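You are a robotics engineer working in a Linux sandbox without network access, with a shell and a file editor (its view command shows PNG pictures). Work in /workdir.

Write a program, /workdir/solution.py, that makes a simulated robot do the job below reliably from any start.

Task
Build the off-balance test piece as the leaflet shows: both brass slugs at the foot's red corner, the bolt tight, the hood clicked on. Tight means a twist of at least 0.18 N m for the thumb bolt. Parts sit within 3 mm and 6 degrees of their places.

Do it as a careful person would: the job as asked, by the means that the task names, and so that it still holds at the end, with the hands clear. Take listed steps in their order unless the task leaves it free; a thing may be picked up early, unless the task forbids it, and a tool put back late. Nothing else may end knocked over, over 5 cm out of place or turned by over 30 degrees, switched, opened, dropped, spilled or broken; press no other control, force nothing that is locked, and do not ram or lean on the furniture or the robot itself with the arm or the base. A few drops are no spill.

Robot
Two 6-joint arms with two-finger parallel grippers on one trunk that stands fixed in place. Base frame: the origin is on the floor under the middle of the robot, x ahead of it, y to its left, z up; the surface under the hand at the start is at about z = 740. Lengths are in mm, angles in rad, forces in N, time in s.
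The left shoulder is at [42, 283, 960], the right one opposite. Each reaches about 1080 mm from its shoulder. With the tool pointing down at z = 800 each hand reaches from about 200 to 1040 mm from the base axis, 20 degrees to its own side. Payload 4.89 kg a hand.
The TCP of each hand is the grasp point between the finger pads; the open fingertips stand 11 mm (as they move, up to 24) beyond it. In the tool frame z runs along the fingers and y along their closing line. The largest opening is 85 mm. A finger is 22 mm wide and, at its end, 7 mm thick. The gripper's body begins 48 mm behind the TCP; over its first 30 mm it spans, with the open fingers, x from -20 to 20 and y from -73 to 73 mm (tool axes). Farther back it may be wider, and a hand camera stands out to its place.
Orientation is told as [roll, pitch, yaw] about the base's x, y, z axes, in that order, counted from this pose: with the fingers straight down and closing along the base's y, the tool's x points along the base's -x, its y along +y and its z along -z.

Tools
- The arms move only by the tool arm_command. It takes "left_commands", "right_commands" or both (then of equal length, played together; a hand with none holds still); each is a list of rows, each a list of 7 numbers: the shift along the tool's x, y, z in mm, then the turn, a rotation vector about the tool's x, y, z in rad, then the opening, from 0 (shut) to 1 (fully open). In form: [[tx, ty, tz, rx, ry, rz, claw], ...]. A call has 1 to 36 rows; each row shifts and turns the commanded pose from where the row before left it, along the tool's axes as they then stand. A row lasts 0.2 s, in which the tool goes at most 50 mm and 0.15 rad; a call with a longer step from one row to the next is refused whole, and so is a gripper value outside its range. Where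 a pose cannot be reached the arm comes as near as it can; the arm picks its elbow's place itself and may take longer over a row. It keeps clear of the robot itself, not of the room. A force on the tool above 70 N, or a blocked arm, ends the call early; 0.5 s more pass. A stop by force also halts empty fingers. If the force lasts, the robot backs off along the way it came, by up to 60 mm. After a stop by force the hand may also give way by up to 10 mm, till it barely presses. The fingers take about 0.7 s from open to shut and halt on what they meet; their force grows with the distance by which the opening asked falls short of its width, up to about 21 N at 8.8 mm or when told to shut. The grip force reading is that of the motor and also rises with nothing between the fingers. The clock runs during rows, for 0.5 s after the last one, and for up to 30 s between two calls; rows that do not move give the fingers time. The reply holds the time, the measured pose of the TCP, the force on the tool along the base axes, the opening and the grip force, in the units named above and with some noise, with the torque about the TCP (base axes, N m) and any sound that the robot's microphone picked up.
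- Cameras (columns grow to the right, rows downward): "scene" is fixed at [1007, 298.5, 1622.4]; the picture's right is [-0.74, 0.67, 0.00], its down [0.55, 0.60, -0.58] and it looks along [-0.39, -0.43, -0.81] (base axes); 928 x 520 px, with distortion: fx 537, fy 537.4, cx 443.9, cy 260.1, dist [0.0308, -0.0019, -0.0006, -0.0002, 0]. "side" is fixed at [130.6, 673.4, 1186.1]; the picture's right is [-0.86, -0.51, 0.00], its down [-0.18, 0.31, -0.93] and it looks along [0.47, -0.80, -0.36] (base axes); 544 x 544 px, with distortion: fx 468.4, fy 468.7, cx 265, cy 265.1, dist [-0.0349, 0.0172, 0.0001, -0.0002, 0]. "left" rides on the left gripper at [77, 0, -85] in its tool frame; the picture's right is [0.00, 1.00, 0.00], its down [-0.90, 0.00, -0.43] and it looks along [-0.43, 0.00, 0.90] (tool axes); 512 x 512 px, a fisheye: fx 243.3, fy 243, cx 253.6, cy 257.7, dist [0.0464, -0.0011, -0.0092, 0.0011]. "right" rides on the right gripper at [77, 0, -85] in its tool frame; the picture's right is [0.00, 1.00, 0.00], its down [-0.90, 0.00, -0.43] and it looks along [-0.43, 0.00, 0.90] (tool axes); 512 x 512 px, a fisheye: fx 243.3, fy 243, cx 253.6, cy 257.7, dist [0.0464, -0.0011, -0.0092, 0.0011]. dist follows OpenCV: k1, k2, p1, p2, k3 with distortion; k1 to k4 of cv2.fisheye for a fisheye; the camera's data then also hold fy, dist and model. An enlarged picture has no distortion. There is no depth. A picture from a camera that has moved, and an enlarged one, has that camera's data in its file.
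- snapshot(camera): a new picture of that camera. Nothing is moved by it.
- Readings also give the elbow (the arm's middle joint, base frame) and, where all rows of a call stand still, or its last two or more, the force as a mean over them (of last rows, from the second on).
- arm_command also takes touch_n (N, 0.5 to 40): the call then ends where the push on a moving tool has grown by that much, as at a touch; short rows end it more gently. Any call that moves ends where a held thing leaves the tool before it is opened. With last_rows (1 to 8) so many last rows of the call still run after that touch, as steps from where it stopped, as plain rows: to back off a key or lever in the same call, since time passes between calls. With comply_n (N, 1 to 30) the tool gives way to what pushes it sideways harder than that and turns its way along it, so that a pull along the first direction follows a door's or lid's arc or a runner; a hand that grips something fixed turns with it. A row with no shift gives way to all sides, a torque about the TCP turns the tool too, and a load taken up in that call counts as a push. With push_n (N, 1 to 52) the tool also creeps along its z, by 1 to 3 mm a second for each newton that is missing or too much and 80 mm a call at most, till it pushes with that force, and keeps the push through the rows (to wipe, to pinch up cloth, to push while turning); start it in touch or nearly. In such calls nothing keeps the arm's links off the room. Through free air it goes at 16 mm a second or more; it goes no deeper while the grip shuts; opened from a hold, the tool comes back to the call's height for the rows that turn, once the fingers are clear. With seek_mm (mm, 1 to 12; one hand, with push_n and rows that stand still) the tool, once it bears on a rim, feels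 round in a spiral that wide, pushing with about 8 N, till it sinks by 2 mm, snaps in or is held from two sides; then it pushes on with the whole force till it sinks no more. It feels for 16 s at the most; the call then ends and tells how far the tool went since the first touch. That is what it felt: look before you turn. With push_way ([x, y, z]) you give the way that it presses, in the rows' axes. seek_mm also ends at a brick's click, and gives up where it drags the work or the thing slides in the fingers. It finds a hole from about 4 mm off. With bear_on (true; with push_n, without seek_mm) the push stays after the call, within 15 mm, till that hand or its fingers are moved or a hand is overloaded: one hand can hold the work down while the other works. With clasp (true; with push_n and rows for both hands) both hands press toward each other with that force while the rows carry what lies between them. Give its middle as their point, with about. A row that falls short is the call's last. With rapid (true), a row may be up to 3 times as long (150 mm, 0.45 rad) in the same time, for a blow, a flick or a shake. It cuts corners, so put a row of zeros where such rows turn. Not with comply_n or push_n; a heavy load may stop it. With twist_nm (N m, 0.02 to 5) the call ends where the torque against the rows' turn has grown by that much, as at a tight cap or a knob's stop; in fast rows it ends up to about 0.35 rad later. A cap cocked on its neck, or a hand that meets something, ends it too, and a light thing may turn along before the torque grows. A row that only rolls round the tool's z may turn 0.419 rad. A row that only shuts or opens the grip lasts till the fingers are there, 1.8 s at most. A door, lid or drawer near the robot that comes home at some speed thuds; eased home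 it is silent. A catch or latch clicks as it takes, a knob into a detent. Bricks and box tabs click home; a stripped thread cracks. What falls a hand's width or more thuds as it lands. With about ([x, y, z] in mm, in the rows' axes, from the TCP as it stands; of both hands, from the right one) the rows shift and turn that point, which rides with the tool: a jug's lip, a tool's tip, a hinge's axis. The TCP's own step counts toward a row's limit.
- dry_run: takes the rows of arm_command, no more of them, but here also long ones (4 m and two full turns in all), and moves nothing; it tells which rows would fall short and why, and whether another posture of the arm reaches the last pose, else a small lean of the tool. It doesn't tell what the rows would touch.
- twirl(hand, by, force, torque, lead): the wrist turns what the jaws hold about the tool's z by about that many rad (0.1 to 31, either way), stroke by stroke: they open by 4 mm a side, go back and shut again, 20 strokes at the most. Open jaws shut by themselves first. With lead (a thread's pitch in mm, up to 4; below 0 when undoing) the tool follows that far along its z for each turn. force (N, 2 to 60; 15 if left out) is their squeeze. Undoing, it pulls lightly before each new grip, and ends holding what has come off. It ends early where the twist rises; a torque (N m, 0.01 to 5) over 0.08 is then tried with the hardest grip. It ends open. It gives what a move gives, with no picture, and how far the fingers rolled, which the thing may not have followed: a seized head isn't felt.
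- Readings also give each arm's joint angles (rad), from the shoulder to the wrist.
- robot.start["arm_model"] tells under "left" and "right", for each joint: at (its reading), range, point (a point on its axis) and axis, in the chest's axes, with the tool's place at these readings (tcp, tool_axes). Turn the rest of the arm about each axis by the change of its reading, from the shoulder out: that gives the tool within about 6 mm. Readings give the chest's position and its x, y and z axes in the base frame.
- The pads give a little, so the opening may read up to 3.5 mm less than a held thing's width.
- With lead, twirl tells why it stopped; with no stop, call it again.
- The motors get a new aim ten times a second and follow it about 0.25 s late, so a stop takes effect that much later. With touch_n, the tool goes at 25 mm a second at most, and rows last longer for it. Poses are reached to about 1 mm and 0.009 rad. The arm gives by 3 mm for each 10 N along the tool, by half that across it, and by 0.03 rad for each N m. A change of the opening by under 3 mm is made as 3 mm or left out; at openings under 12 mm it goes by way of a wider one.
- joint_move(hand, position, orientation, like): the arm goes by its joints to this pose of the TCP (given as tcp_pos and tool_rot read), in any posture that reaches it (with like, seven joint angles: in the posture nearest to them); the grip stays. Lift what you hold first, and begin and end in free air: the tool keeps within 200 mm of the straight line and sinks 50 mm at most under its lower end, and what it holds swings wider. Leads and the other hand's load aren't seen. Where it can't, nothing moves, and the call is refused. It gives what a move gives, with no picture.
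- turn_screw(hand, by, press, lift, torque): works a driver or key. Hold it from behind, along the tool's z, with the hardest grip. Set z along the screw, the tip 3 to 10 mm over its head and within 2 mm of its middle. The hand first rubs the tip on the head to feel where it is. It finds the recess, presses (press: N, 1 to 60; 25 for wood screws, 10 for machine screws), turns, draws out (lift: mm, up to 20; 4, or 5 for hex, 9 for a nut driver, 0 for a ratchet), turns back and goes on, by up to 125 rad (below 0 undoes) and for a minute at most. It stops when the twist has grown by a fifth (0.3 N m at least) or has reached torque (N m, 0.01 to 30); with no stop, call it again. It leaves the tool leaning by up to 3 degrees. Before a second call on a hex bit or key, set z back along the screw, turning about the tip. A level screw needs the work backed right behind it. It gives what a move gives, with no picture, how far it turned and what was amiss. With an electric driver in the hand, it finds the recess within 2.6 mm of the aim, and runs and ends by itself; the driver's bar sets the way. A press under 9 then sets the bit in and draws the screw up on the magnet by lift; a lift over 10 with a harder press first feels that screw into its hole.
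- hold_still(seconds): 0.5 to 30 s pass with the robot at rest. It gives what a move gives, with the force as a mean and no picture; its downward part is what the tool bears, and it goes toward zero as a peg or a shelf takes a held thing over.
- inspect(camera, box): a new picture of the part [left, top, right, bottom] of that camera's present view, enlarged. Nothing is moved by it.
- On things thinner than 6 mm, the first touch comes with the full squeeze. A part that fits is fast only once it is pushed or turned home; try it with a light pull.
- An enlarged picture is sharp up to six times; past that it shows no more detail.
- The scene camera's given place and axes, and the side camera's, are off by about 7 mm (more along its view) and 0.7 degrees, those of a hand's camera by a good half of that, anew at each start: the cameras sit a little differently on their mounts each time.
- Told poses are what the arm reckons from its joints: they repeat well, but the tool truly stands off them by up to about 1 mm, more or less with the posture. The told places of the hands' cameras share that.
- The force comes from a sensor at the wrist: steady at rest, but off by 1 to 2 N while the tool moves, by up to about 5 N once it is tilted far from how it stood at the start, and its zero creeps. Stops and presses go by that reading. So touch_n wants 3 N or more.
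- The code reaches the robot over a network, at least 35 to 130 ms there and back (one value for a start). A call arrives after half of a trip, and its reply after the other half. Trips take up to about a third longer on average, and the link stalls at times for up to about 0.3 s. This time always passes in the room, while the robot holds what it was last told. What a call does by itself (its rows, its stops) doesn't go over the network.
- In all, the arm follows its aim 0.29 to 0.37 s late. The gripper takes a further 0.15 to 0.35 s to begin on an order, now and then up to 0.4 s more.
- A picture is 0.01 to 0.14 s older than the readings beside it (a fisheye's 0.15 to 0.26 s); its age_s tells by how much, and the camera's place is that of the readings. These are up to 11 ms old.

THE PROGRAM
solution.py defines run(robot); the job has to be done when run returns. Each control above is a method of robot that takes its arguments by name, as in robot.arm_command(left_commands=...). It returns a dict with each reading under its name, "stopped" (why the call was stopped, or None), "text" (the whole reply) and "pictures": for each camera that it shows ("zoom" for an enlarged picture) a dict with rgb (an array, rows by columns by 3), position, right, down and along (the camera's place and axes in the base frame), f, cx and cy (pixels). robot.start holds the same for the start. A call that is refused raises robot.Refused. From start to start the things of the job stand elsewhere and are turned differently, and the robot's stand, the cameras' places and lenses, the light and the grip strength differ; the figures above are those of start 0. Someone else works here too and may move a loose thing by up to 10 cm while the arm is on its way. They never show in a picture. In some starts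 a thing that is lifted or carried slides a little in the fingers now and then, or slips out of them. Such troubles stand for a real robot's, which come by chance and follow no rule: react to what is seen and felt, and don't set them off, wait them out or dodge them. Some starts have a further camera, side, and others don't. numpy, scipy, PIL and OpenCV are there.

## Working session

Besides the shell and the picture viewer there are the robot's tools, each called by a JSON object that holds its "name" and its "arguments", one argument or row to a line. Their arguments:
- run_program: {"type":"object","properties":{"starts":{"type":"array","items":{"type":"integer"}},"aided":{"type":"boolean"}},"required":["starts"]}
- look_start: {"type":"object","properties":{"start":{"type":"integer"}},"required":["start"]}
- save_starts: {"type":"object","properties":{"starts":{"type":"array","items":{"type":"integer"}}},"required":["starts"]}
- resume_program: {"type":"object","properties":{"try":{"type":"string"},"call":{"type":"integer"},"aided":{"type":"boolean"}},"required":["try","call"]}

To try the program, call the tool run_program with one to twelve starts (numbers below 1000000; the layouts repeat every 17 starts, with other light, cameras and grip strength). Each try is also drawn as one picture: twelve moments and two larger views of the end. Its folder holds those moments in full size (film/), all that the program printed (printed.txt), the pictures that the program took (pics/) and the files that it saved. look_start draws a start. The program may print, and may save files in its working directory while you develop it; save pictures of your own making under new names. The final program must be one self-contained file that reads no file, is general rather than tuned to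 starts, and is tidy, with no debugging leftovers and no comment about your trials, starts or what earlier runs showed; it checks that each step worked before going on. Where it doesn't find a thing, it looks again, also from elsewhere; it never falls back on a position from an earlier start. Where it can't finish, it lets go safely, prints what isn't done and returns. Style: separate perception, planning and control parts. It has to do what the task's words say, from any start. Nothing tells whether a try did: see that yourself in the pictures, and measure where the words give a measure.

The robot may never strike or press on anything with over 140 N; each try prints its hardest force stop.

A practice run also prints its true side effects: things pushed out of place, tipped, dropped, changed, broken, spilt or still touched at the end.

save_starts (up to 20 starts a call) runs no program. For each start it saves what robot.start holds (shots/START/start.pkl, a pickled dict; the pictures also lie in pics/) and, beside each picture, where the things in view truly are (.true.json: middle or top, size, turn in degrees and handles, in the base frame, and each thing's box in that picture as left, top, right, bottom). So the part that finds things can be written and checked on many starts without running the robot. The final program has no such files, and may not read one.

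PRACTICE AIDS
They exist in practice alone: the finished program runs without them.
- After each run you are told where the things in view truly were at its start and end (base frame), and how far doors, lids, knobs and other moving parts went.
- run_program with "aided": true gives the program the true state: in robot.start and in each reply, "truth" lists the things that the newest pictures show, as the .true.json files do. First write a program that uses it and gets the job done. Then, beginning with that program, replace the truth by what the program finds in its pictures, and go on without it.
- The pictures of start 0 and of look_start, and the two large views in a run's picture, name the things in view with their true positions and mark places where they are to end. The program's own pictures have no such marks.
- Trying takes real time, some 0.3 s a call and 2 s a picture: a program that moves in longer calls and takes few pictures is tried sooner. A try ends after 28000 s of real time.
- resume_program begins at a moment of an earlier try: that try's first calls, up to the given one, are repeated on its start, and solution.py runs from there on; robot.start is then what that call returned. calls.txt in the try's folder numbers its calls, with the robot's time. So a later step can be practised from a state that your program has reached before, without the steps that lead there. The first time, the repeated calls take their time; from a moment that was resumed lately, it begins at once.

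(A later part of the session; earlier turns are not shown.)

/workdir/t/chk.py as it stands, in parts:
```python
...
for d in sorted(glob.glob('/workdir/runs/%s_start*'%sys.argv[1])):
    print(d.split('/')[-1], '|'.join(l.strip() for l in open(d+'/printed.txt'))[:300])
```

{"name": "run_program", "arguments": {
  "starts": [148,149,150,151,152,153,154,155,156,157,158,159]
}}

```text
start 148: the program ran to its end; ended at 701 s after 241 calls; force stops 0; side effects: none; picture: runs/023_start148/film.png
truly, at the start (base frame, mm): brass slug middle [647.0, -52.0, 756.0], turned -93.0 degrees; aluminium slug middle [503.0, 207.0, 756.0], turned -11.0 degrees; aluminium slug middle [716.0, 8.0, 756.0], turned -161.0 degrees; brass slug middle [712.0, 179.0, 756.0], turned -9.0 degrees; green plastic slug middle [451.0, 197.0, 756.0], turned 79.0 degrees; green plastic slug middle [562.0, 25.0, 747.0], turned -89.0 degrees; slug carrier middle [748.0, -155.0, 759.0], turned -139.0 degrees; slug keeper middle [779.0, 119.0, 750.0], turned -55.0 degrees; six-sided sleeve middle [517.0, -159.0, 781.0], turned -45.0 degrees; end plate middle [577.0, -410.0, 751.0], turned 23.0 degrees; thumb bolt middle [702.0, -247.0, 751.0], turned -11.0 degrees; marker hood middle [402.0, -191.0, 753.0], turned -92.0 degrees; tennis ball middle [421.0, 326.0, 777.0], turned 94.0 degrees; small red dish middle [421.0, 326.0, 750.0], turned -86.0 degrees; test piece foot middle [545.0, -50.0, 762.0], turned -90.0 degrees
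truly, at the end (base frame, mm): brass slug middle [545.0, -65.0, 813.0], turned -2.0 degrees; aluminium slug middle [559.0, -43.0, 776.0], turned 37.0 degrees; aluminium slug middle [532.0, -42.0, 776.0], turned -150.0 degrees; brass slug middle [545.0, -65.0, 776.0], turned -103.0 degrees; green plastic slug middle [558.0, -43.0, 813.0], turned 53.0 degrees; green plastic slug middle [532.0, -42.0, 813.0], turned 42.0 degrees; slug carrier middle [545.0, -50.0, 796.0], turned -91.0 degrees; slug keeper middle [545.0, -50.0, 824.0], turned -91.0 degrees; six-sided sleeve middle [545.0, -50.0, 799.0], turned -31.0 degrees; end plate middle [545.0, -50.0, 845.0], turned 28.0 degrees; thumb bolt middle [545.0, -50.0, 821.0], turned 171.0 degrees; marker hood middle [545.0, -50.0, 862.0], turned -92.0 degrees; tennis ball middle [421.0, 326.0, 777.0], turned 94.0 degrees; small red dish middle [421.0, 326.0, 750.0], turned -86.0 degrees
the bolt is not where it was
The test piece is built.

start 149: the program ran to its end; ended at 587 s after 206 calls; force stops 0; side effects: none; picture: runs/023_start149/film.png
truly, at the start (base frame, mm): brass slug middle [439.0, 1.0, 756.0], turned -108.0 degrees; aluminium slug middle [498.0, 114.0, 756.0], turned 177.0 degrees; aluminium slug middle [630.0, 150.0, 761.0], turned -90.0 degrees; brass slug middle [746.0, 81.0, 756.0], turned 168.0 degrees; green plastic slug middle [580.0, 150.0, 761.0], turned -90.0 degrees; green plastic slug middle [495.0, 25.0, 756.0], turned -172.0 degrees; slug carrier middle [468.0, -80.0, 759.0], turned 70.0 degrees; slug keeper middle [691.0, -3.0, 750.0], turned 81.0 degrees; six-sided sleeve middle [754.0, -99.0, 781.0], turned -140.0 degrees; end plate middle [560.0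, -218.0, 751.0], turned 65.0 degrees; thumb bolt middle [651.0, -301.0, 748.0], turned -122.0 degrees; marker hood middle [509.0, -351.0, 753.0], turned 178.0 degrees; tennis ball middle [672.0, 310.0, 777.0], turned 72.0 degrees; test piece foot middle [595.0, -50.0, 762.0], turned -90.0 degrees; small red dish middle [672.0, 310.0, 750.0], turned -108.0 degrees
truly, at the end (base frame, mm): brass slug middle [595.0, -65.0, 813.0], turned -17.0 degrees; aluminium slug middle [608.0, -42.0, 776.0], turned -139.0 degrees; aluminium slug middle [582.0, -42.0, 776.0], turned -87.0 degrees; brass slug middle [595.0, -65.0, 776.0], turned 86.0 degrees; green plastic slug middle [582.0, -42.0, 813.0], turned -102.0 degrees; green plastic slug middle [608.0, -42.0, 813.0], turned -118.0 degrees; slug carrier middle [595.0, -49.0, 796.0], turned 30.0 degrees; slug keeper middle [595.0, -49.0, 824.0], turned 30.0 degrees; six-sided sleeve middle [595.0, -49.0, 799.0], turned -150.0 degrees; end plate middle [595.0, -49.0, 845.0], turned 89.0 degrees; thumb bolt middle [595.0, -49.0, 821.0], turned 178.0 degrees; marker hood middle [595.0, -49.0, 862.0], turned -91.0 degrees; tennis ball middle [672.0, 310.0, 777.0], turned 72.0 degrees; small red dish middle [672.0, 310.0, 750.0], turned -108.0 degrees
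The test piece is built.

start 150: the program ran to its end; ended at 601 s after 203 calls; force stops 0; side effects: none; picture: runs/023_start150/film.png
truly, at the start (base frame, mm): brass slug middle [651.0, -11.0, 756.0], turned 154.0 degrees; aluminium slug middle [490.0, 140.0, 756.0], turned 41.0 degrees; aluminium slug middle [730.0, 50.0, 761.0], turned -90.0 degrees; brass slug middle [848.0, 112.0, 756.0], turned -134.0 degrees; green plastic slug middle [546.0, 2.0, 756.0], turned -160.0 degrees; green plastic slug middle [730.0, 0.0, 761.0], turned -90.0 degrees; slug carrier middle [842.0, -48.0, 759.0], turned 46.0 degrees; slug keeper middle [941.0, -33.0, 750.0], turned 86.0 degrees; six-sided sleeve middle [769.0, -413.0, 781.0], turned -133.0 degrees; end plate middle [808.0, -156.0, 751.0], turned 134.0 degrees; thumb bolt middle [918.0, -339.0, 748.0], turned 35.0 degrees; marker hood middle [612.0, -379.0, 753.0], turned 37.0 degrees; test piece foot middle [695.0, -150.0, 762.0], turned -90.0 degrees; tennis ball middle [805.0, 205.0, 777.0], turned 82.0 degrees; small red dish middle [805.0, 205.0, 750.0], turned -98.0 degrees
truly, at the end (base frame, mm): brass slug middle [695.0, -165.0, 813.0], turned -138.0 degrees; aluminium slug middle [708.0, -142.0, 776.0], turned 57.0 degrees; aluminium slug middle [682.0, -142.0, 776.0], turned -86.0 degrees; brass slug middle [695.0, -165.0, 776.0], turned 159.0 degrees; green plastic slug middle [709.0, -142.0, 813.0], turned -123.0 degrees; green plastic slug middle [682.0, -142.0, 813.0], turned -88.0 degrees; slug carrier middle [695.0, -150.0, 796.0], turned 29.0 degrees; slug keeper middle [695.0, -150.0, 824.0], turned 29.0 degrees; six-sided sleeve middle [695.0, -150.0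, 799.0], turned -91.0 degrees; end plate middle [695.0, -150.0, 845.0], turned -152.0 degrees; thumb bolt middle [695.0, -150.0, 821.0], turned 149.0 degrees; marker hood middle [695.0, -150.0, 862.0], turned -92.0 degrees
The test piece is built.

start 151: the program ran to its end; ended at 579 s after 203 calls; force stops 0; side effects: none; picture: runs/023_start151/film.png
truly, at the start (base frame, mm): brass slug middle [407.0, 101.0, 756.0], turned -137.0 degrees; aluminium slug middle [445.0, 155.0, 756.0], turned 170.0 degrees; aluminium slug middle [630.0, 200.0, 761.0], turned -90.0 degrees; brass slug middle [630.0, 250.0, 761.0], turned -90.0 degrees; green plastic slug middle [430.0, 198.0, 756.0], turned -127.0 degrees; green plastic slug middle [630.0, 150.0, 761.0], turned -90.0 degrees; slug carrier middle [647.0, -109.0, 759.0], turned 98.0 degrees; slug keeper middle [755.0, 110.0, 750.0], turned -155.0 degrees; six-sided sleeve middle [732.0, -423.0, 781.0], turned -5.0 degrees; end plate middle [494.0, -55.0, 751.0], turned 65.0 degrees; thumb bolt middle [559.0, -205.0, 748.0], turned -142.0 degrees; marker hood middle [453.0, -204.0, 753.0], turned -56.0 degrees; tennis ball middle [596.0, 384.0, 777.0], turned 53.0 degrees; small red dish middle [596.0, 384.0, 750.0], turned -127.0 degrees; test piece foot middle [595.0, 0.0, 762.0], turned -90.0 degrees; test piece leaflet middle [987.0, -37.0, 873.0], turned -92.0 degrees
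truly, at the end (base frame, mm): brass slug middle [594.0, -15.0, 813.0], turned 152.0 degrees; aluminium slug middle [608.0, 8.0, 776.0], turned -147.0 degrees; aluminium slug middle [582.0, 8.0, 776.0], turned -74.0 degrees; brass slug middle [595.0, -15.0, 776.0], turned -170.0 degrees; green plastic slug middle [608.0, 8.0, 813.0], turned -154.0 degrees; green plastic slug middle [582.0, 8.0, 813.0], turned -83.0 degrees; slug carrier middle [595.0, 0.0, 796.0], turned 149.0 degrees; slug keeper middle [595.0, 0.0, 824.0], turned -91.0 degrees; six-sided sleeve middle [595.0, 0.0, 799.0], turned 29.0 degrees; end plate middle [595.0, 0.0, 845.0], turned 89.0 degrees; thumb bolt middle [595.0, 0.0, 821.0], turned 176.0 degrees; marker hood middle [595.0, 0.0, 862.0], turned -91.0 degrees; tennis ball middle [596.0, 384.0, 777.0], turned 53.0 degrees; small red dish middle [596.0, 384.0, 750.0], turned -127.0 degrees
The test piece is built.

start 152: the program ran to its end; ended at 616 s after 213 calls; force stops 0; side effects: none; picture: runs/023_start152/film.png
truly, at the start (base frame, mm): brass slug middle [575.0, -74.0, 756.0], turned -168.0 degrees; aluminium slug middle [674.0, 182.0, 756.0], turned 84.0 degrees; aluminium slug middle [889.0, 46.0, 756.0], turned 173.0 degrees; brass slug middle [870.0, 141.0, 756.0], turned 99.0 degrees; green plastic slug middle [612.0, 158.0, 756.0], turned 110.0 degrees; green plastic slug middle [829.0, 18.0, 756.0], turned -7.0 degrees; slug carrier middle [871.0, -46.0, 759.0], turned 21.0 degrees; slug keeper middle [589.0, 17.0, 750.0], turned 115.0 degrees; six-sided sleeve middle [800.0, -383.0, 781.0], turned -119.0 degrees; end plate middle [726.0, -269.0, 751.0], turned -22.0 degrees;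 thumb bolt middle [844.0, -145.0, 748.0], turned 96.0 degrees; marker hood middle [650.0, -353.0, 753.0], turned -4.0 degrees; tennis ball middle [565.0, 245.0, 777.0], turned 90.0 degrees; small red dish middle [565.0, 245.0, 750.0], turned -90.0 degrees; test piece foot middle [695.0, -100.0, 762.0], turned -90.0 degrees
truly, at the end (base frame, mm): brass slug middle [695.0, -115.0, 813.0], turned -76.0 degrees; aluminium slug middle [709.0, -92.0, 776.0], turned 123.0 degrees; aluminium slug middle [682.0, -92.0, 776.0], turned -171.0 degrees; brass slug middle [695.0, -115.0, 776.0], turned 27.0 degrees; green plastic slug middle [709.0, -92.0, 813.0], turned 91.0 degrees; green plastic slug middle [682.0, -92.0, 813.0], turned 10.0 degrees; slug carrier middle [695.0, -100.0, 796.0], turned 30.0 degrees; slug keeper middle [695.0, -100.0, 824.0], turned 30.0 degrees; six-sided sleeve middle [695.0, -99.0, 799.0], turned -91.0 degrees; end plate middle [695.0, -100.0, 845.0], turned -31.0 degrees; thumb bolt middle [695.0, -99.0, 821.0], turned 152.0 degrees; marker hood middle [695.0, -100.0, 862.0], turned -91.0 degrees; tennis ball middle [565.0, 245.0, 777.0], turned 90.0 degrees; small red dish middle [565.0, 245.0, 750.0], turned -90.0 degrees
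The test piece is built.

start 153: the program ran to its end; ended at 620 s after 219 calls; force stops 0; side effects: none; picture: runs/023_start153/film.png
truly, at the start (base frame, mm): brass slug middle [552.0, 38.0, 756.0], turned -107.0 degrees; aluminium slug middle [512.0, 223.0, 756.0], turned -124.0 degrees; aluminium slug middle [731.0, 128.0, 756.0], turned -49.0 degrees; brass slug middle [713.0, 267.0, 756.0], turned 38.0 degrees; green plastic slug middle [535.0, 163.0, 756.0], turned -22.0 degrees; green plastic slug middle [672.0, 122.0, 756.0], turned -159.0 degrees; slug carrier middle [674.0, -174.0, 759.0], turned 22.0 degrees; slug keeper middle [807.0, 119.0, 750.0], turned -108.0 degrees; six-sided sleeve middle [824.0, -278.0, 781.0], turned 35.0 degrees; end plate middle [478.0, -205.0, 751.0], turned 163.0 degrees; thumb bolt middle [793.0, -42.0, 748.0], turned -54.0 degrees; marker hood middle [592.0, -71.0, 753.0], turned 166.0 degrees; tennis ball middle [668.0, 444.0, 777.0], turned 110.0 degrees; test piece foot middle [645.0, 50.0, 762.0], turned -90.0 degrees; small red dish middle [668.0, 444.0, 750.0], turned -70.0 degrees
truly, at the end (base frame, mm): brass slug middle [645.0, 35.0, 813.0], turned -178.0 degrees; aluminium slug middle [659.0, 57.0, 776.0], turned -69.0 degrees; aluminium slug middle [632.0, 58.0, 776.0], turned -47.0 degrees; brass slug middle [645.0, 35.0, 776.0], turned -45.0 degrees; green plastic slug middle [658.0, 57.0, 813.0], turned -41.0 degrees; green plastic slug middle [632.0, 58.0, 813.0], turned 135.0 degrees; slug carrier middle [645.0, 50.0, 796.0], turned 30.0 degrees; slug keeper middle [645.0, 50.0, 824.0], turned -91.0 degrees; six-sided sleeve middle [645.0, 50.0, 799.0], turned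 89.0 degrees; end plate middle [645.0, 50.0, 845.0], turned 149.0 degrees; thumb bolt middle [645.0, 50.0, 821.0], turned 170.0 degrees; marker hood middle [645.0, 50.0, 862.0], turned -91.0 degrees; tennis ball middle [668.0, 444.0, 777.0], turned 110.0 degrees; small red dish middle [668.0, 444.0, 750.0], turned -70.0 degrees
The test piece is built.

start 154: the program ran to its end; ended at 631 s after 218 calls; force stops 0; side effects: none; picture: runs/023_start154/film.png
truly, at the start (base frame, mm): brass slug middle [580.0, 50.0, 761.0], turned -90.0 degrees; aluminium slug middle [512.0, 100.0, 756.0], turned -45.0 degrees; aluminium slug middle [630.0, 100.0, 761.0], turned -90.0 degrees; brass slug middle [549.0, 206.0, 756.0], turned -73.0 degrees; green plastic slug middle [580.0, 100.0, 761.0], turned -90.0 degrees; green plastic slug middle [683.0, 24.0, 756.0], turned 174.0 degrees; slug carrier middle [788.0, 120.0, 759.0], turned 52.0 degrees; slug keeper middle [769.0, 249.0, 750.0], turned 87.0 degrees; six-sided sleeve middle [600.0, -304.0, 781.0], turned -42.0 degrees; end plate middle [753.0, -19.0, 751.0], turned -168.0 degrees; thumb bolt middle [723.0, -352.0, 748.0], turned -62.0 degrees; marker hood middle [456.0, -364.0, 753.0], turned 153.0 degrees; tennis ball middle [658.0, 303.0, 777.0], turned 64.0 degrees; small red dish middle [658.0, 303.0, 750.0], turned -116.0 degrees; test piece foot middle [595.0, -100.0, 762.0], turned -90.0 degrees; test piece leaflet middle [1001.0, -46.0, 873.0], turned -88.0 degrees
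truly, at the end (base frame, mm): brass slug middle [595.0, -115.0, 813.0], turned -7.0 degrees; aluminium slug middle [609.0, -93.0, 776.0], turned -9.0 degrees; aluminium slug middle [582.0, -92.0, 776.0], turned -71.0 degrees; brass slug middle [595.0, -115.0, 776.0], turned -146.0 degrees; green plastic slug middle [582.0, -92.0, 813.0], turned -108.0 degrees; green plastic slug middle [608.0, -93.0, 813.0], turned -172.0 degrees; slug carrier middle [595.0, -100.0, 796.0], turned 29.0 degrees; slug keeper middle [595.0, -100.0, 824.0], turned 29.0 degrees; six-sided sleeve middle [595.0, -100.0, 799.0], turned -31.0 degrees; end plate middle [595.0, -100.0, 845.0], turned -151.0 degrees; thumb bolt middle [595.0, -100.0, 821.0], turned 157.0 degrees; marker hood middle [595.0, -100.0, 862.0], turned -92.0 degrees; tennis ball middle [658.0, 303.0, 777.0], turned 64.0 degrees; small red dish middle [658.0, 303.0, 750.0], turned -116.0 degrees
The test piece is built.

start 155: the program ran to its end; ended at 602 s after 210 calls; force stops 0; side effects: none; picture: runs/023_start155/film.png
truly, at the start (base frame, mm): brass slug middle [563.0, -56.0, 756.0], turned 21.0 degrees; aluminium slug middle [379.0, 43.0, 756.0], turned -127.0 degrees; aluminium slug middle [665.0, -33.0, 756.0], turned 75.0 degrees; brass slug middle [690.0, 2.0, 756.0], turned 111.0 degrees; green plastic slug middle [452.0, -41.0, 756.0], turned -23.0 degrees; green plastic slug middle [645.0, 6.0, 756.0], turned -174.0 degrees; slug carrier middle [424.0, -169.0, 759.0], turned 140.0 degrees; slug keeper middle [378.0, 126.0, 750.0], turned -103.0 degrees; six-sided sleeve middle [699.0, -158.0, 781.0], turned 26.0 degrees; end plate middle [656.0, -466.0, 751.0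], turned -47.0 degrees; thumb bolt middle [606.0, -360.0, 748.0], turned -24.0 degrees; marker hood middle [421.0, -420.0, 753.0], turned 124.0 degrees; test piece foot middle [545.0, -150.0, 762.0], turned -90.0 degrees; tennis ball middle [653.0, 179.0, 777.0], turned 62.0 degrees; small red dish middle [653.0, 179.0, 750.0], turned -118.0 degrees
truly, at the end (base frame, mm): brass slug middle [545.0, -165.0, 813.0], turned 93.0 degrees; aluminium slug middle [532.0, -142.0, 776.0], turned -125.0 degrees; aluminium slug middle [559.0, -143.0, 776.0], turned 69.0 degrees; brass slug middle [545.0, -165.0, 776.0], turned -173.0 degrees; green plastic slug middle [558.0, -142.0, 813.0], turned -43.0 degrees; green plastic slug middle [532.0, -142.0, 813.0], turned -170.0 degrees; slug carrier middle [545.0, -150.0, 796.0], turned 149.0 degrees; slug keeper middle [545.0, -150.0, 824.0], turned 149.0 degrees; six-sided sleeve middle [545.0, -150.0, 799.0], turned 89.0 degrees; end plate middle [545.0, -150.0, 845.0], turned -31.0 degrees; thumb bolt middle [545.0, -150.0, 821.0], turned 144.0 degrees; marker hood middle [545.0, -150.0, 862.0], turned -91.0 degrees
The test piece is built.

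start 156: the program ran to its end; ended at 635 s after 220 calls; force stops 0; side effects: none; picture: runs/023_start156/film.png
truly, at the start (base frame, mm): brass slug middle [468.0, 57.0, 756.0], turned -60.0 degrees; aluminium slug middle [530.0, 200.0, 761.0], turned -90.0 degrees; aluminium slug middle [652.0, 153.0, 756.0], turned 68.0 degrees; brass slug middle [580.0, 200.0, 761.0], turned -90.0 degrees; green plastic slug middle [497.0, 129.0, 756.0], turned -148.0 degrees; green plastic slug middle [578.0, 24.0, 747.0], turned 0.0 degrees; slug carrier middle [651.0, 8.0, 759.0], turned 49.0 degrees; slug keeper middle [743.0, 159.0, 750.0], turned -63.0 degrees; six-sided sleeve middle [762.0, -73.0, 781.0], turned -96.0 degrees; end plate middle [748.0, 34.0, 751.0], turned 177.0 degrees; thumb bolt middle [592.0, -151.0, 748.0], turned 10.0 degrees; marker hood middle [493.0, -270.0, 753.0], turned -122.0 degrees; test piece foot middle [545.0, -50.0, 762.0], turned -90.0 degrees; tennis ball middle [657.0, 335.0, 777.0], turned 62.0 degrees; small red dish middle [657.0, 335.0, 750.0], turned -118.0 degrees; test piece leaflet middle [938.0, 42.0, 873.0], turned -94.0 degrees
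truly, at the end (base frame, mm): brass slug middle [545.0, -66.0, 813.0], turned -128.0 degrees; aluminium slug middle [532.0, -43.0, 776.0], turned -70.0 degrees; aluminium slug middle [559.0, -43.0, 776.0], turned 106.0 degrees; brass slug middle [545.0, -66.0, 776.0], turned -166.0 degrees; green plastic slug middle [559.0, -43.0, 813.0], turned -142.0 degrees; green plastic slug middle [532.0, -43.0, 813.0], turned -60.0 degrees; slug carrier middle [545.0, -50.0, 796.0], turned 30.0 degrees; slug keeper middle [545.0, -50.0, 824.0], turned -91.0 degrees; six-sided sleeve middle [545.0, -50.0, 799.0], turned -91.0 degrees; end plate middle [545.0, -50.0, 845.0], turned 147.0 degrees; thumb bolt middle [545.0, -50.0, 821.0], turned 93.0 degrees; marker hood middle [545.0, -50.0, 862.0], turned -93.0 degrees; tennis ball middle [657.0, 335.0, 777.0], turned 62.0 degrees; small red dish middle [657.0, 335.0, 750.0], turned -118.0 degrees
The test piece is built.

start 157: the program ran to its end; ended at 589 s after 207 calls; force stops 0; side effects: none; picture: runs/023_start157/film.png
truly, at the start (base frame, mm): brass slug middle [480.0, 113.0, 756.0], turned 122.0 degrees; aluminium slug middle [546.0, 251.0, 756.0], turned 17.0 degrees; aluminium slug middle [730.0, 250.0, 761.0], turned -90.0 degrees; brass slug middle [582.0, 316.0, 756.0], turned 86.0 degrees; green plastic slug middle [570.0, 183.0, 756.0], turned -159.0 degrees; green plastic slug middle [771.0, 90.0, 756.0], turned -143.0 degrees; slug carrier middle [842.0, 128.0, 759.0], turned 18.0 degrees; slug keeper middle [837.0, 250.0, 750.0], turned 91.0 degrees; six-sided sleeve middle [713.0, -42.0, 781.0], turned -38.0 degrees; end plate middle [644.0, -355.0, 751.0], turned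 -58.0 degrees; thumb bolt middle [883.0, -51.0, 748.0], turned -69.0 degrees; marker hood middle [663.0, -161.0, 753.0], turned 121.0 degrees; tennis ball middle [596.0, 429.0, 777.0], turned 56.0 degrees; small red dish middle [596.0, 429.0, 750.0], turned -124.0 degrees; test piece foot middle [695.0, 50.0, 762.0], turned -90.0 degrees
truly, at the end (base frame, mm): brass slug middle [695.0, 34.0, 813.0], turned 40.0 degrees; aluminium slug middle [708.0, 57.0, 776.0], turned 81.0 degrees; aluminium slug middle [682.0, 57.0, 776.0], turned -88.0 degrees; brass slug middle [695.0, 34.0, 776.0], turned 8.0 degrees; green plastic slug middle [708.0, 57.0, 813.0], turned -147.0 degrees; green plastic slug middle [682.0, 57.0, 813.0], turned -147.0 degrees; slug carrier middle [695.0, 50.0, 796.0], turned 30.0 degrees; slug keeper middle [695.0, 50.0, 824.0], turned 150.0 degrees; six-sided sleeve middle [695.0, 50.0, 799.0], turned -31.0 degrees; end plate middle [695.0, 50.0, 845.0], turned -31.0 degrees; thumb bolt middle [695.0, 50.0, 821.0], turned 98.0 degrees; marker hood middle [695.0, 50.0, 862.0], turned -91.0 degrees; tennis ball middle [596.0, 429.0, 777.0], turned 56.0 degrees; small red dish middle [596.0, 429.0, 750.0], turned -124.0 degrees
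The test piece is built.

start 158: the program ran to its end; ended at 776 s after 269 calls; force stops 0; side effects: none; picture: runs/023_start158/film.png
truly, at the start (base frame, mm): brass slug middle [608.0, 67.0, 756.0], turned -55.0 degrees; aluminium slug middle [660.0, 307.0, 756.0], turned -92.0 degrees; aluminium slug middle [730.0, 200.0, 761.0], turned -90.0 degrees; brass slug middle [796.0, 140.0, 756.0], turned 48.0 degrees; green plastic slug middle [581.0, 160.0, 756.0], turned -16.0 degrees; green plastic slug middle [770.0, 66.0, 756.0], turned 134.0 degrees; slug carrier middle [773.0, -38.0, 759.0], turned 91.0 degrees; slug keeper middle [804.0, 277.0, 750.0], turned 64.0 degrees; six-sided sleeve middle [725.0, -343.0, 781.0], turned 67.0 degrees; end plate middle [902.0, -252.0, 751.0], turned -174.0 degrees; thumb bolt middle [743.0, -160.0, 748.0], turned 116.0 degrees; marker hood middle [531.0, -70.0, 753.0], turned -53.0 degrees; test piece foot middle [695.0, 0.0, 762.0], turned -90.0 degrees; tennis ball middle [736.0, 407.0, 777.0], turned 92.0 degrees; small red dish middle [736.0, 407.0, 750.0], turned -88.0 degrees
truly, at the end (base frame, mm): brass slug middle [695.0, -16.0, 813.0], turned -129.0 degrees; aluminium slug middle [708.0, 8.0, 776.0], turned -34.0 degrees; aluminium slug middle [682.0, 8.0, 776.0], turned -87.0 degrees; brass slug middle [695.0, -15.0, 776.0], turned -31.0 degrees; green plastic slug middle [682.0, 8.0, 813.0], turned -16.0 degrees; green plastic slug middle [708.0, 7.0, 813.0], turned 146.0 degrees; slug carrier middle [695.0, 0.0, 796.0], turned 149.0 degrees; slug keeper middle [695.0, 0.0, 824.0], turned -91.0 degrees; six-sided sleeve middle [695.0, 0.0, 799.0], turned 89.0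 degrees; end plate middle [695.0, 0.0, 845.0], turned -151.0 degrees; thumb bolt middle [695.0, 0.0, 821.0], turned 173.0 degrees; marker hood middle [695.0, 0.0, 862.0], turned -91.0 degrees; tennis ball middle [736.0, 407.0, 777.0], turned 92.0 degrees; small red dish middle [736.0, 407.0, 750.0], turned -88.0 degrees
the keeper has slipped out of the fingers
the keeper has slipped out of the fingers
the keeper is not where it was
The test piece is built.

start 159: the program ran to its end; ended at 652 s after 222 calls; force stops 0; side effects: none; picture: runs/023_start159/film.png
truly, at the start (base frame, mm): brass slug middle [590.0, 114.0, 756.0], turned 76.0 degrees; aluminium slug middle [557.0, 149.0, 756.0], turned -84.0 degrees; aluminium slug middle [730.0, 200.0, 761.0], turned -90.0 degrees; brass slug middle [730.0, 250.0, 761.0], turned -90.0 degrees; green plastic slug middle [589.0, 155.0, 756.0], turned 10.0 degrees; green plastic slug middle [730.0, 150.0, 761.0], turned -90.0 degrees; slug carrier middle [576.0, -23.0, 759.0], turned 11.0 degrees; slug keeper middle [815.0, 277.0, 750.0], turned 179.0 degrees; six-sided sleeve middle [616.0, -121.0, 781.0], turned 149.0 degrees; end plate middle [853.0, 89.0, 751.0], turned 8.0 degrees; thumb bolt middle [839.0, -4.0, 748.0], turned 140.0 degrees; marker hood middle [723.0, -269.0, 753.0], turned -75.0 degrees; tennis ball middle [587.0, 383.0, 777.0], turned 125.0 degrees; small red dish middle [587.0, 383.0, 750.0], turned -55.0 degrees; test piece foot middle [695.0, 0.0, 762.0], turned -90.0 degrees
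truly, at the end (base frame, mm): brass slug middle [695.0, -15.0, 776.0], turned 26.0 degrees; aluminium slug middle [708.0, 8.0, 776.0], turned -101.0 degrees; aluminium slug middle [682.0, 8.0, 776.0], turned -109.0 degrees; brass slug middle [694.0, -15.0, 813.0], turned -170.0 degrees; green plastic slug middle [708.0, 8.0, 813.0], turned 32.0 degrees; green plastic slug middle [682.0, 8.0, 813.0], turned -87.0 degrees; slug carrier middle [695.0, 0.0, 796.0], turned 29.0 degrees; slug keeper middle [695.0, 0.0, 824.0], turned 149.0 degrees; six-sided sleeve middle [695.0, 0.0, 799.0], turned 149.0 degrees; end plate middle [695.0, 0.0, 845.0], turned -32.0 degrees; thumb bolt middle [695.0, 0.0, 821.0], turned 141.0 degrees; marker hood middle [695.0, 0.0, 862.0], turned -92.0 degrees; tennis ball middle [587.0, 383.0, 777.0], turned 125.0 degrees; small red dish middle [587.0, 383.0, 750.0], turned -55.0 degrees
the carrier is not where it was
The test piece is built.
```

View /workdir/runs/023_start158/film.png

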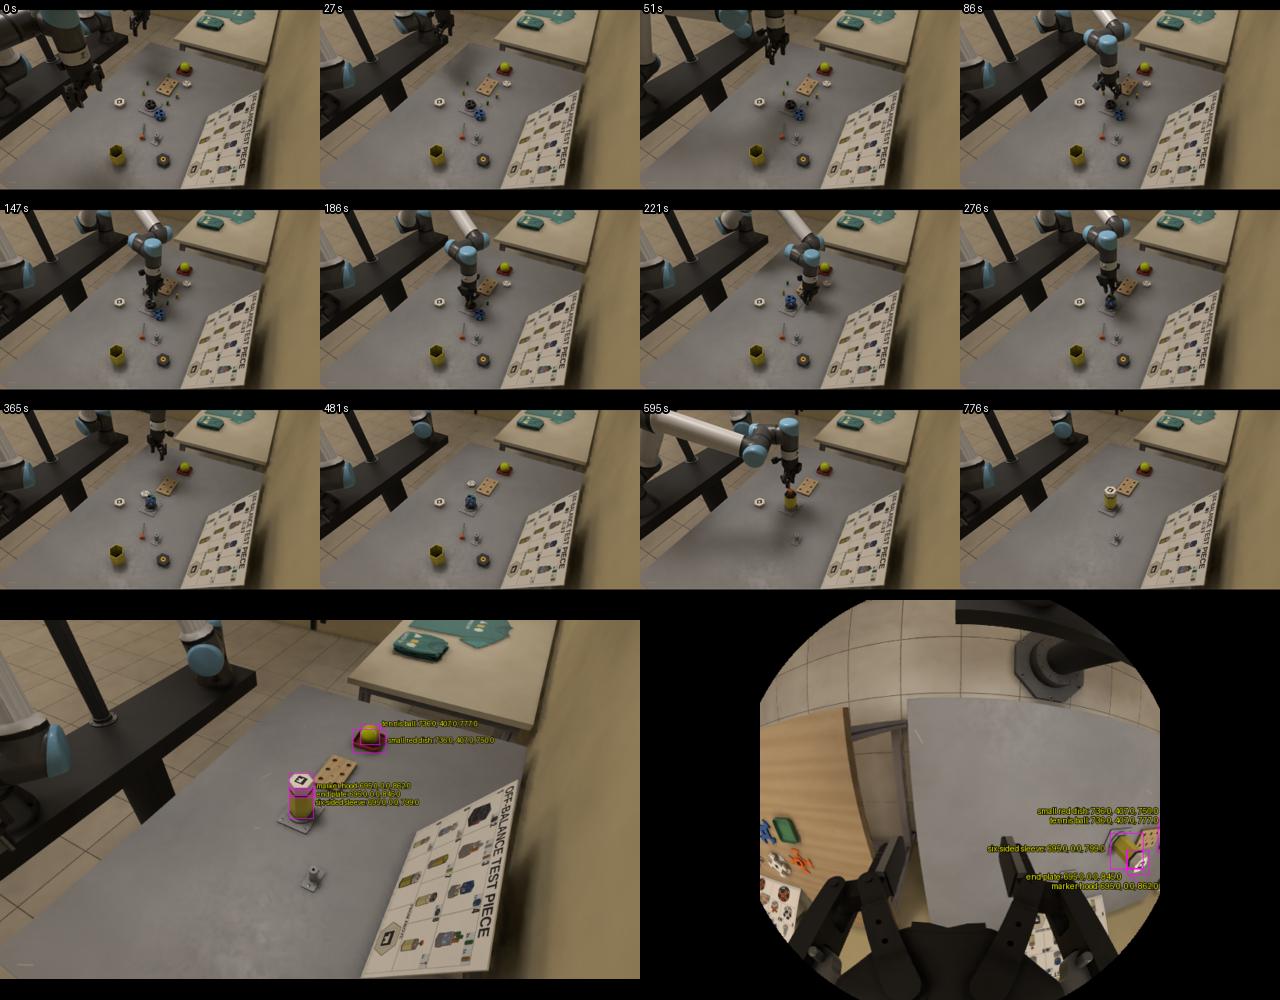

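```bash
cd /workdir && md5sum solution.py && ls runs/023_start158 && tail -40 runs/023_start158/calls.txt | cut -c1-220 && grep -n -i "twist\|click" solution.py | head -40
```

```text
86258751135c6eabec83720a56dd761b  solution.py
calls.txt
film
film.png
pics
printed.txt
solution.py
230 564.9 s arm_command
231 565.0 s inspect
232 568.5 s arm_command
233 570.0 s arm_command
234 575.9 s arm_command
235 576.0 s inspect
236 577.8 s arm_command
237 585.8 s arm_command
238 587.1 s arm_command
239 588.4 s arm_command
240 589.9 s arm_command
241 590.0 s inspect
242 593.9 s arm_command
243 594.8 s arm_command
244 597.5 s arm_command
245 661.8 s twirl
246 662.7 s arm_command
247 663.8 s arm_command
248 735.7 s twirl
249 736.6 s arm_command
250 737.5 s arm_command
251 739.0 s arm_command
252 740.1 s arm_command
253 743.0 s arm_command
254 744.3 s arm_command
255 745.8 s arm_command
256 745.9 s inspect
257 750.1 s arm_command
258 750.2 s inspect
259 753.9 s arm_command
260 756.1 s arm_command
261 760.1 s arm_command
262 760.2 s inspect
263 761.7 s arm_command
264 765.9 s arm_command
265 768.7 s arm_command
266 770.0 s arm_command
267 771.3 s arm_command
268 771.4 s inspect
269 776.3 s arm_command
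1058:        twist = wrap(self.sense * self.home[5] - np.arctan2(along_y, along_x))
1060:        strain = (3 * np.maximum(0, 0.9 - angles[:, 2]) + 2 * np.maximum(0, abs(twist) - 2.3) + 0.05 * twist ** 2
1062:        reached = (norm(miss, axis=1) < 1) & (abs(twist) < self.ranges[5, 1] - 0.2) & (inward < 330)
1063:        return np.where(reached, strain, np.inf), twist, points[:, 3:]
1390:    def click_down(self, unladen):
1433:    def twist(self, torque):
1437:        return 'torque' in str(self.run([(0, 0, 0, 0, 0, 0.02)] * 25, twist_nm=torque))
1458:    ('hood clicked on', HOOD, (0, 0, 102.5)))
1644:        if shape is SLEEVE:     # it has to pass both the foot and the keeper, which may sit a little twisted
1674:            return hand.click_down(unladen)
1746:                     and any(straddle().twist(torque) for torque in TORQUES))
```

```bash
cd /workdir && for d in runs/022_start* runs/023_start*; do cmp -s $d/solution.py solution.py || echo "DIFFERENT $d"; done; grep -H -E "slipped|not where|not done|isn't|built" runs/022_start*/printed.txt runs/023_start*/printed.txt | sed 's#runs/##; s#/printed.txt##' | grep -v "is built" ; echo; grep -l "The test piece is built" runs/022_start*/printed.txt runs/023_start*/printed.txt | wc -l; echo; sed -n 1388,1440p solution.py; grep -n "^TORQUES" solution.py; sed -n 1728,1780p solution.py
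```

```text
022_start140:the brass slug has slipped out of the fingers
022_start140:the keeper has slipped out of the fingers
022_start142:the carrier has slipped out of the fingers
022_start142:the sleeve is not where it was
022_start145:the carrier has slipped out of the fingers
022_start145:the carrier is not where it was
022_start145:the end plate has slipped out of the fingers
022_start146:the carrier is not where it was
023_start148:the bolt is not where it was
023_start158:the keeper has slipped out of the fingers
023_start158:the keeper has slipped out of the fingers
023_start158:the keeper is not where it was
023_start159:the carrier is not where it was

24

        self.run(np.zeros((rows, 6)), push_n=force, push_way=(-self.pose[2, :3]).tolist(), **options)

    def click_down(self, unladen):
        """Pushes the load down firmly. Returns whether it was heard to snap in, or else holds against a light pull.

        `unladen` is the upward force that the wrist reads in free air."""
        self.feel(raised(self.pose, -18), force=25, pace=1.5)
        if self.snapped:
            return True
        self.go(raised(self.pose, 4))
        pull = unladen - self.reading('ft_force')[2]
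        self.feel(raised(self.pose, -8))
        return pull > 2.2

    def set_fingers(self, opening):
        self.opening = min(opening, FULLY_OPEN)
        self.run(np.zeros((1, 6)))

    def take(self, thing, grasp):
        self.grasp, self.snapped = grasp, False
        self.set_fingers(0)
        if abs(self.width - grasp.width) > 4:
            raise Lost(f'the fingers have not shut on the {thing.shape.name}')
        self.load = thing

    def let_go(self):
        self.load = None
        self.set_fingers(self.grasp.openings[1])

    def look(self, point, radius):
        """An enlarged picture of what lies within a radius of a point."""
        x, y, z = apply(inv(self.pose @ CAMERA @ self.mount.seat), point)
        off_axis, distance = np.hypot(x, y) + 1e-6, norm((x, y, z))
        middle = PICTURE_SIZE / 2 + FISHEYE_FOCAL * np.arctan2(off_axis, z) * np.array([x, y]) / off_axis
        half = np.clip(FISHEYE_FOCAL * np.arctan2(radius, distance), 43, 140)
        middle = middle.clip(half + 60, PICTURE_SIZE - half - 60)
        reply = self.robot.inspect(camera=self.side, box=[int(edge) for edge in np.r_[middle - half, middle + half]])
        return View(reply['pictures']['zoom'], self.mount, self.width, z)

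    def twirl(self):
        """Turns what is between the fingers clockwise for some turns. Returns whether it came to a stop."""
        self.reply = self.robot.twirl(hand=self.side, by=16, force=15, torque=TORQUES[0], lead=1.0)
        self.opening = self.width
        return bool(self.reply['stopped'])

    def twist(self, torque):
        """Turns what is between the fingers a little clockwise. Returns whether it met that torque."""
        self.set_fingers(0)
        self.run(np.zeros((2, 6)))
        return 'torque' in str(self.run([(0, 0, 0, 0, 0, 0.02)] * 25, twist_nm=torque))


# ======================================================================================================================
1295:TORQUES = (0.29, 0.26, 0.23)        # N m, all well over the 0.18 that the bolt needs; a weak grip slips at the first
                if thing := self.attempt(shape, target):
                    return self.stack.append(thing)
            except Mishap as mishap:
                print(mishap)
        raise GaveUp(f'the {shape.name} could not be put in')

    def tighten(self, target):
        """Screws the bolt down by its head, measures how tight it is and looks whether it is down."""
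        def straddle():
            hand.set_fingers(width + PLAY)
            hand.feel(tool, pace=5)
            return hand

        bolt, hand, width = self.stack[-1], self.hand_for(target[:3, 3]), BOLT.holds[0][1]
        tool = pinch(apply(target, (0, 0, 94)), pose(), width)
        for _ in range(3):
            self.bring(hand, raised(tool, STAND_OFF))
            tight = (any(straddle().twirl() for _ in range(4))
                     and any(straddle().twist(torque) for torque in TORQUES))
            hand.set_fingers(width + PLAY)
            hand.go(raised(hand.pose, STAND_OFF))
            if tight and self.confirm(hand, bolt, target, True):
                bolt.pose = target
                return
        raise GaveUp('the bolt does not come tight')

    def build(self):
        self.find_foot()
        for _, shape, place in STEPS:
            target = self.stack[0].pose @ shift(*place)
            if shape:
                self.build_in(shape, target)
            else:
                self.tighten(target)
            self.done += 1

    def stand_clear(self):
        for hand in self.hands:
            with suppress(Mishap):
                if hand.load:
                    self.unload(hand, hand.load.pose)
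                self.park(hand)


def run(robot):
    job = Job(robot)
    try:
        job.build()
    except (GaveUp, Mishap, robot.Refused) as reason:
        print(f'Stopped: {reason}.')
    job.stand_clear()
    left = [name for name, _, _ in STEPS[job.done:]]
    print(f'Not done: {", ".join(left)}.' if left else 'The test piece is built.')
```

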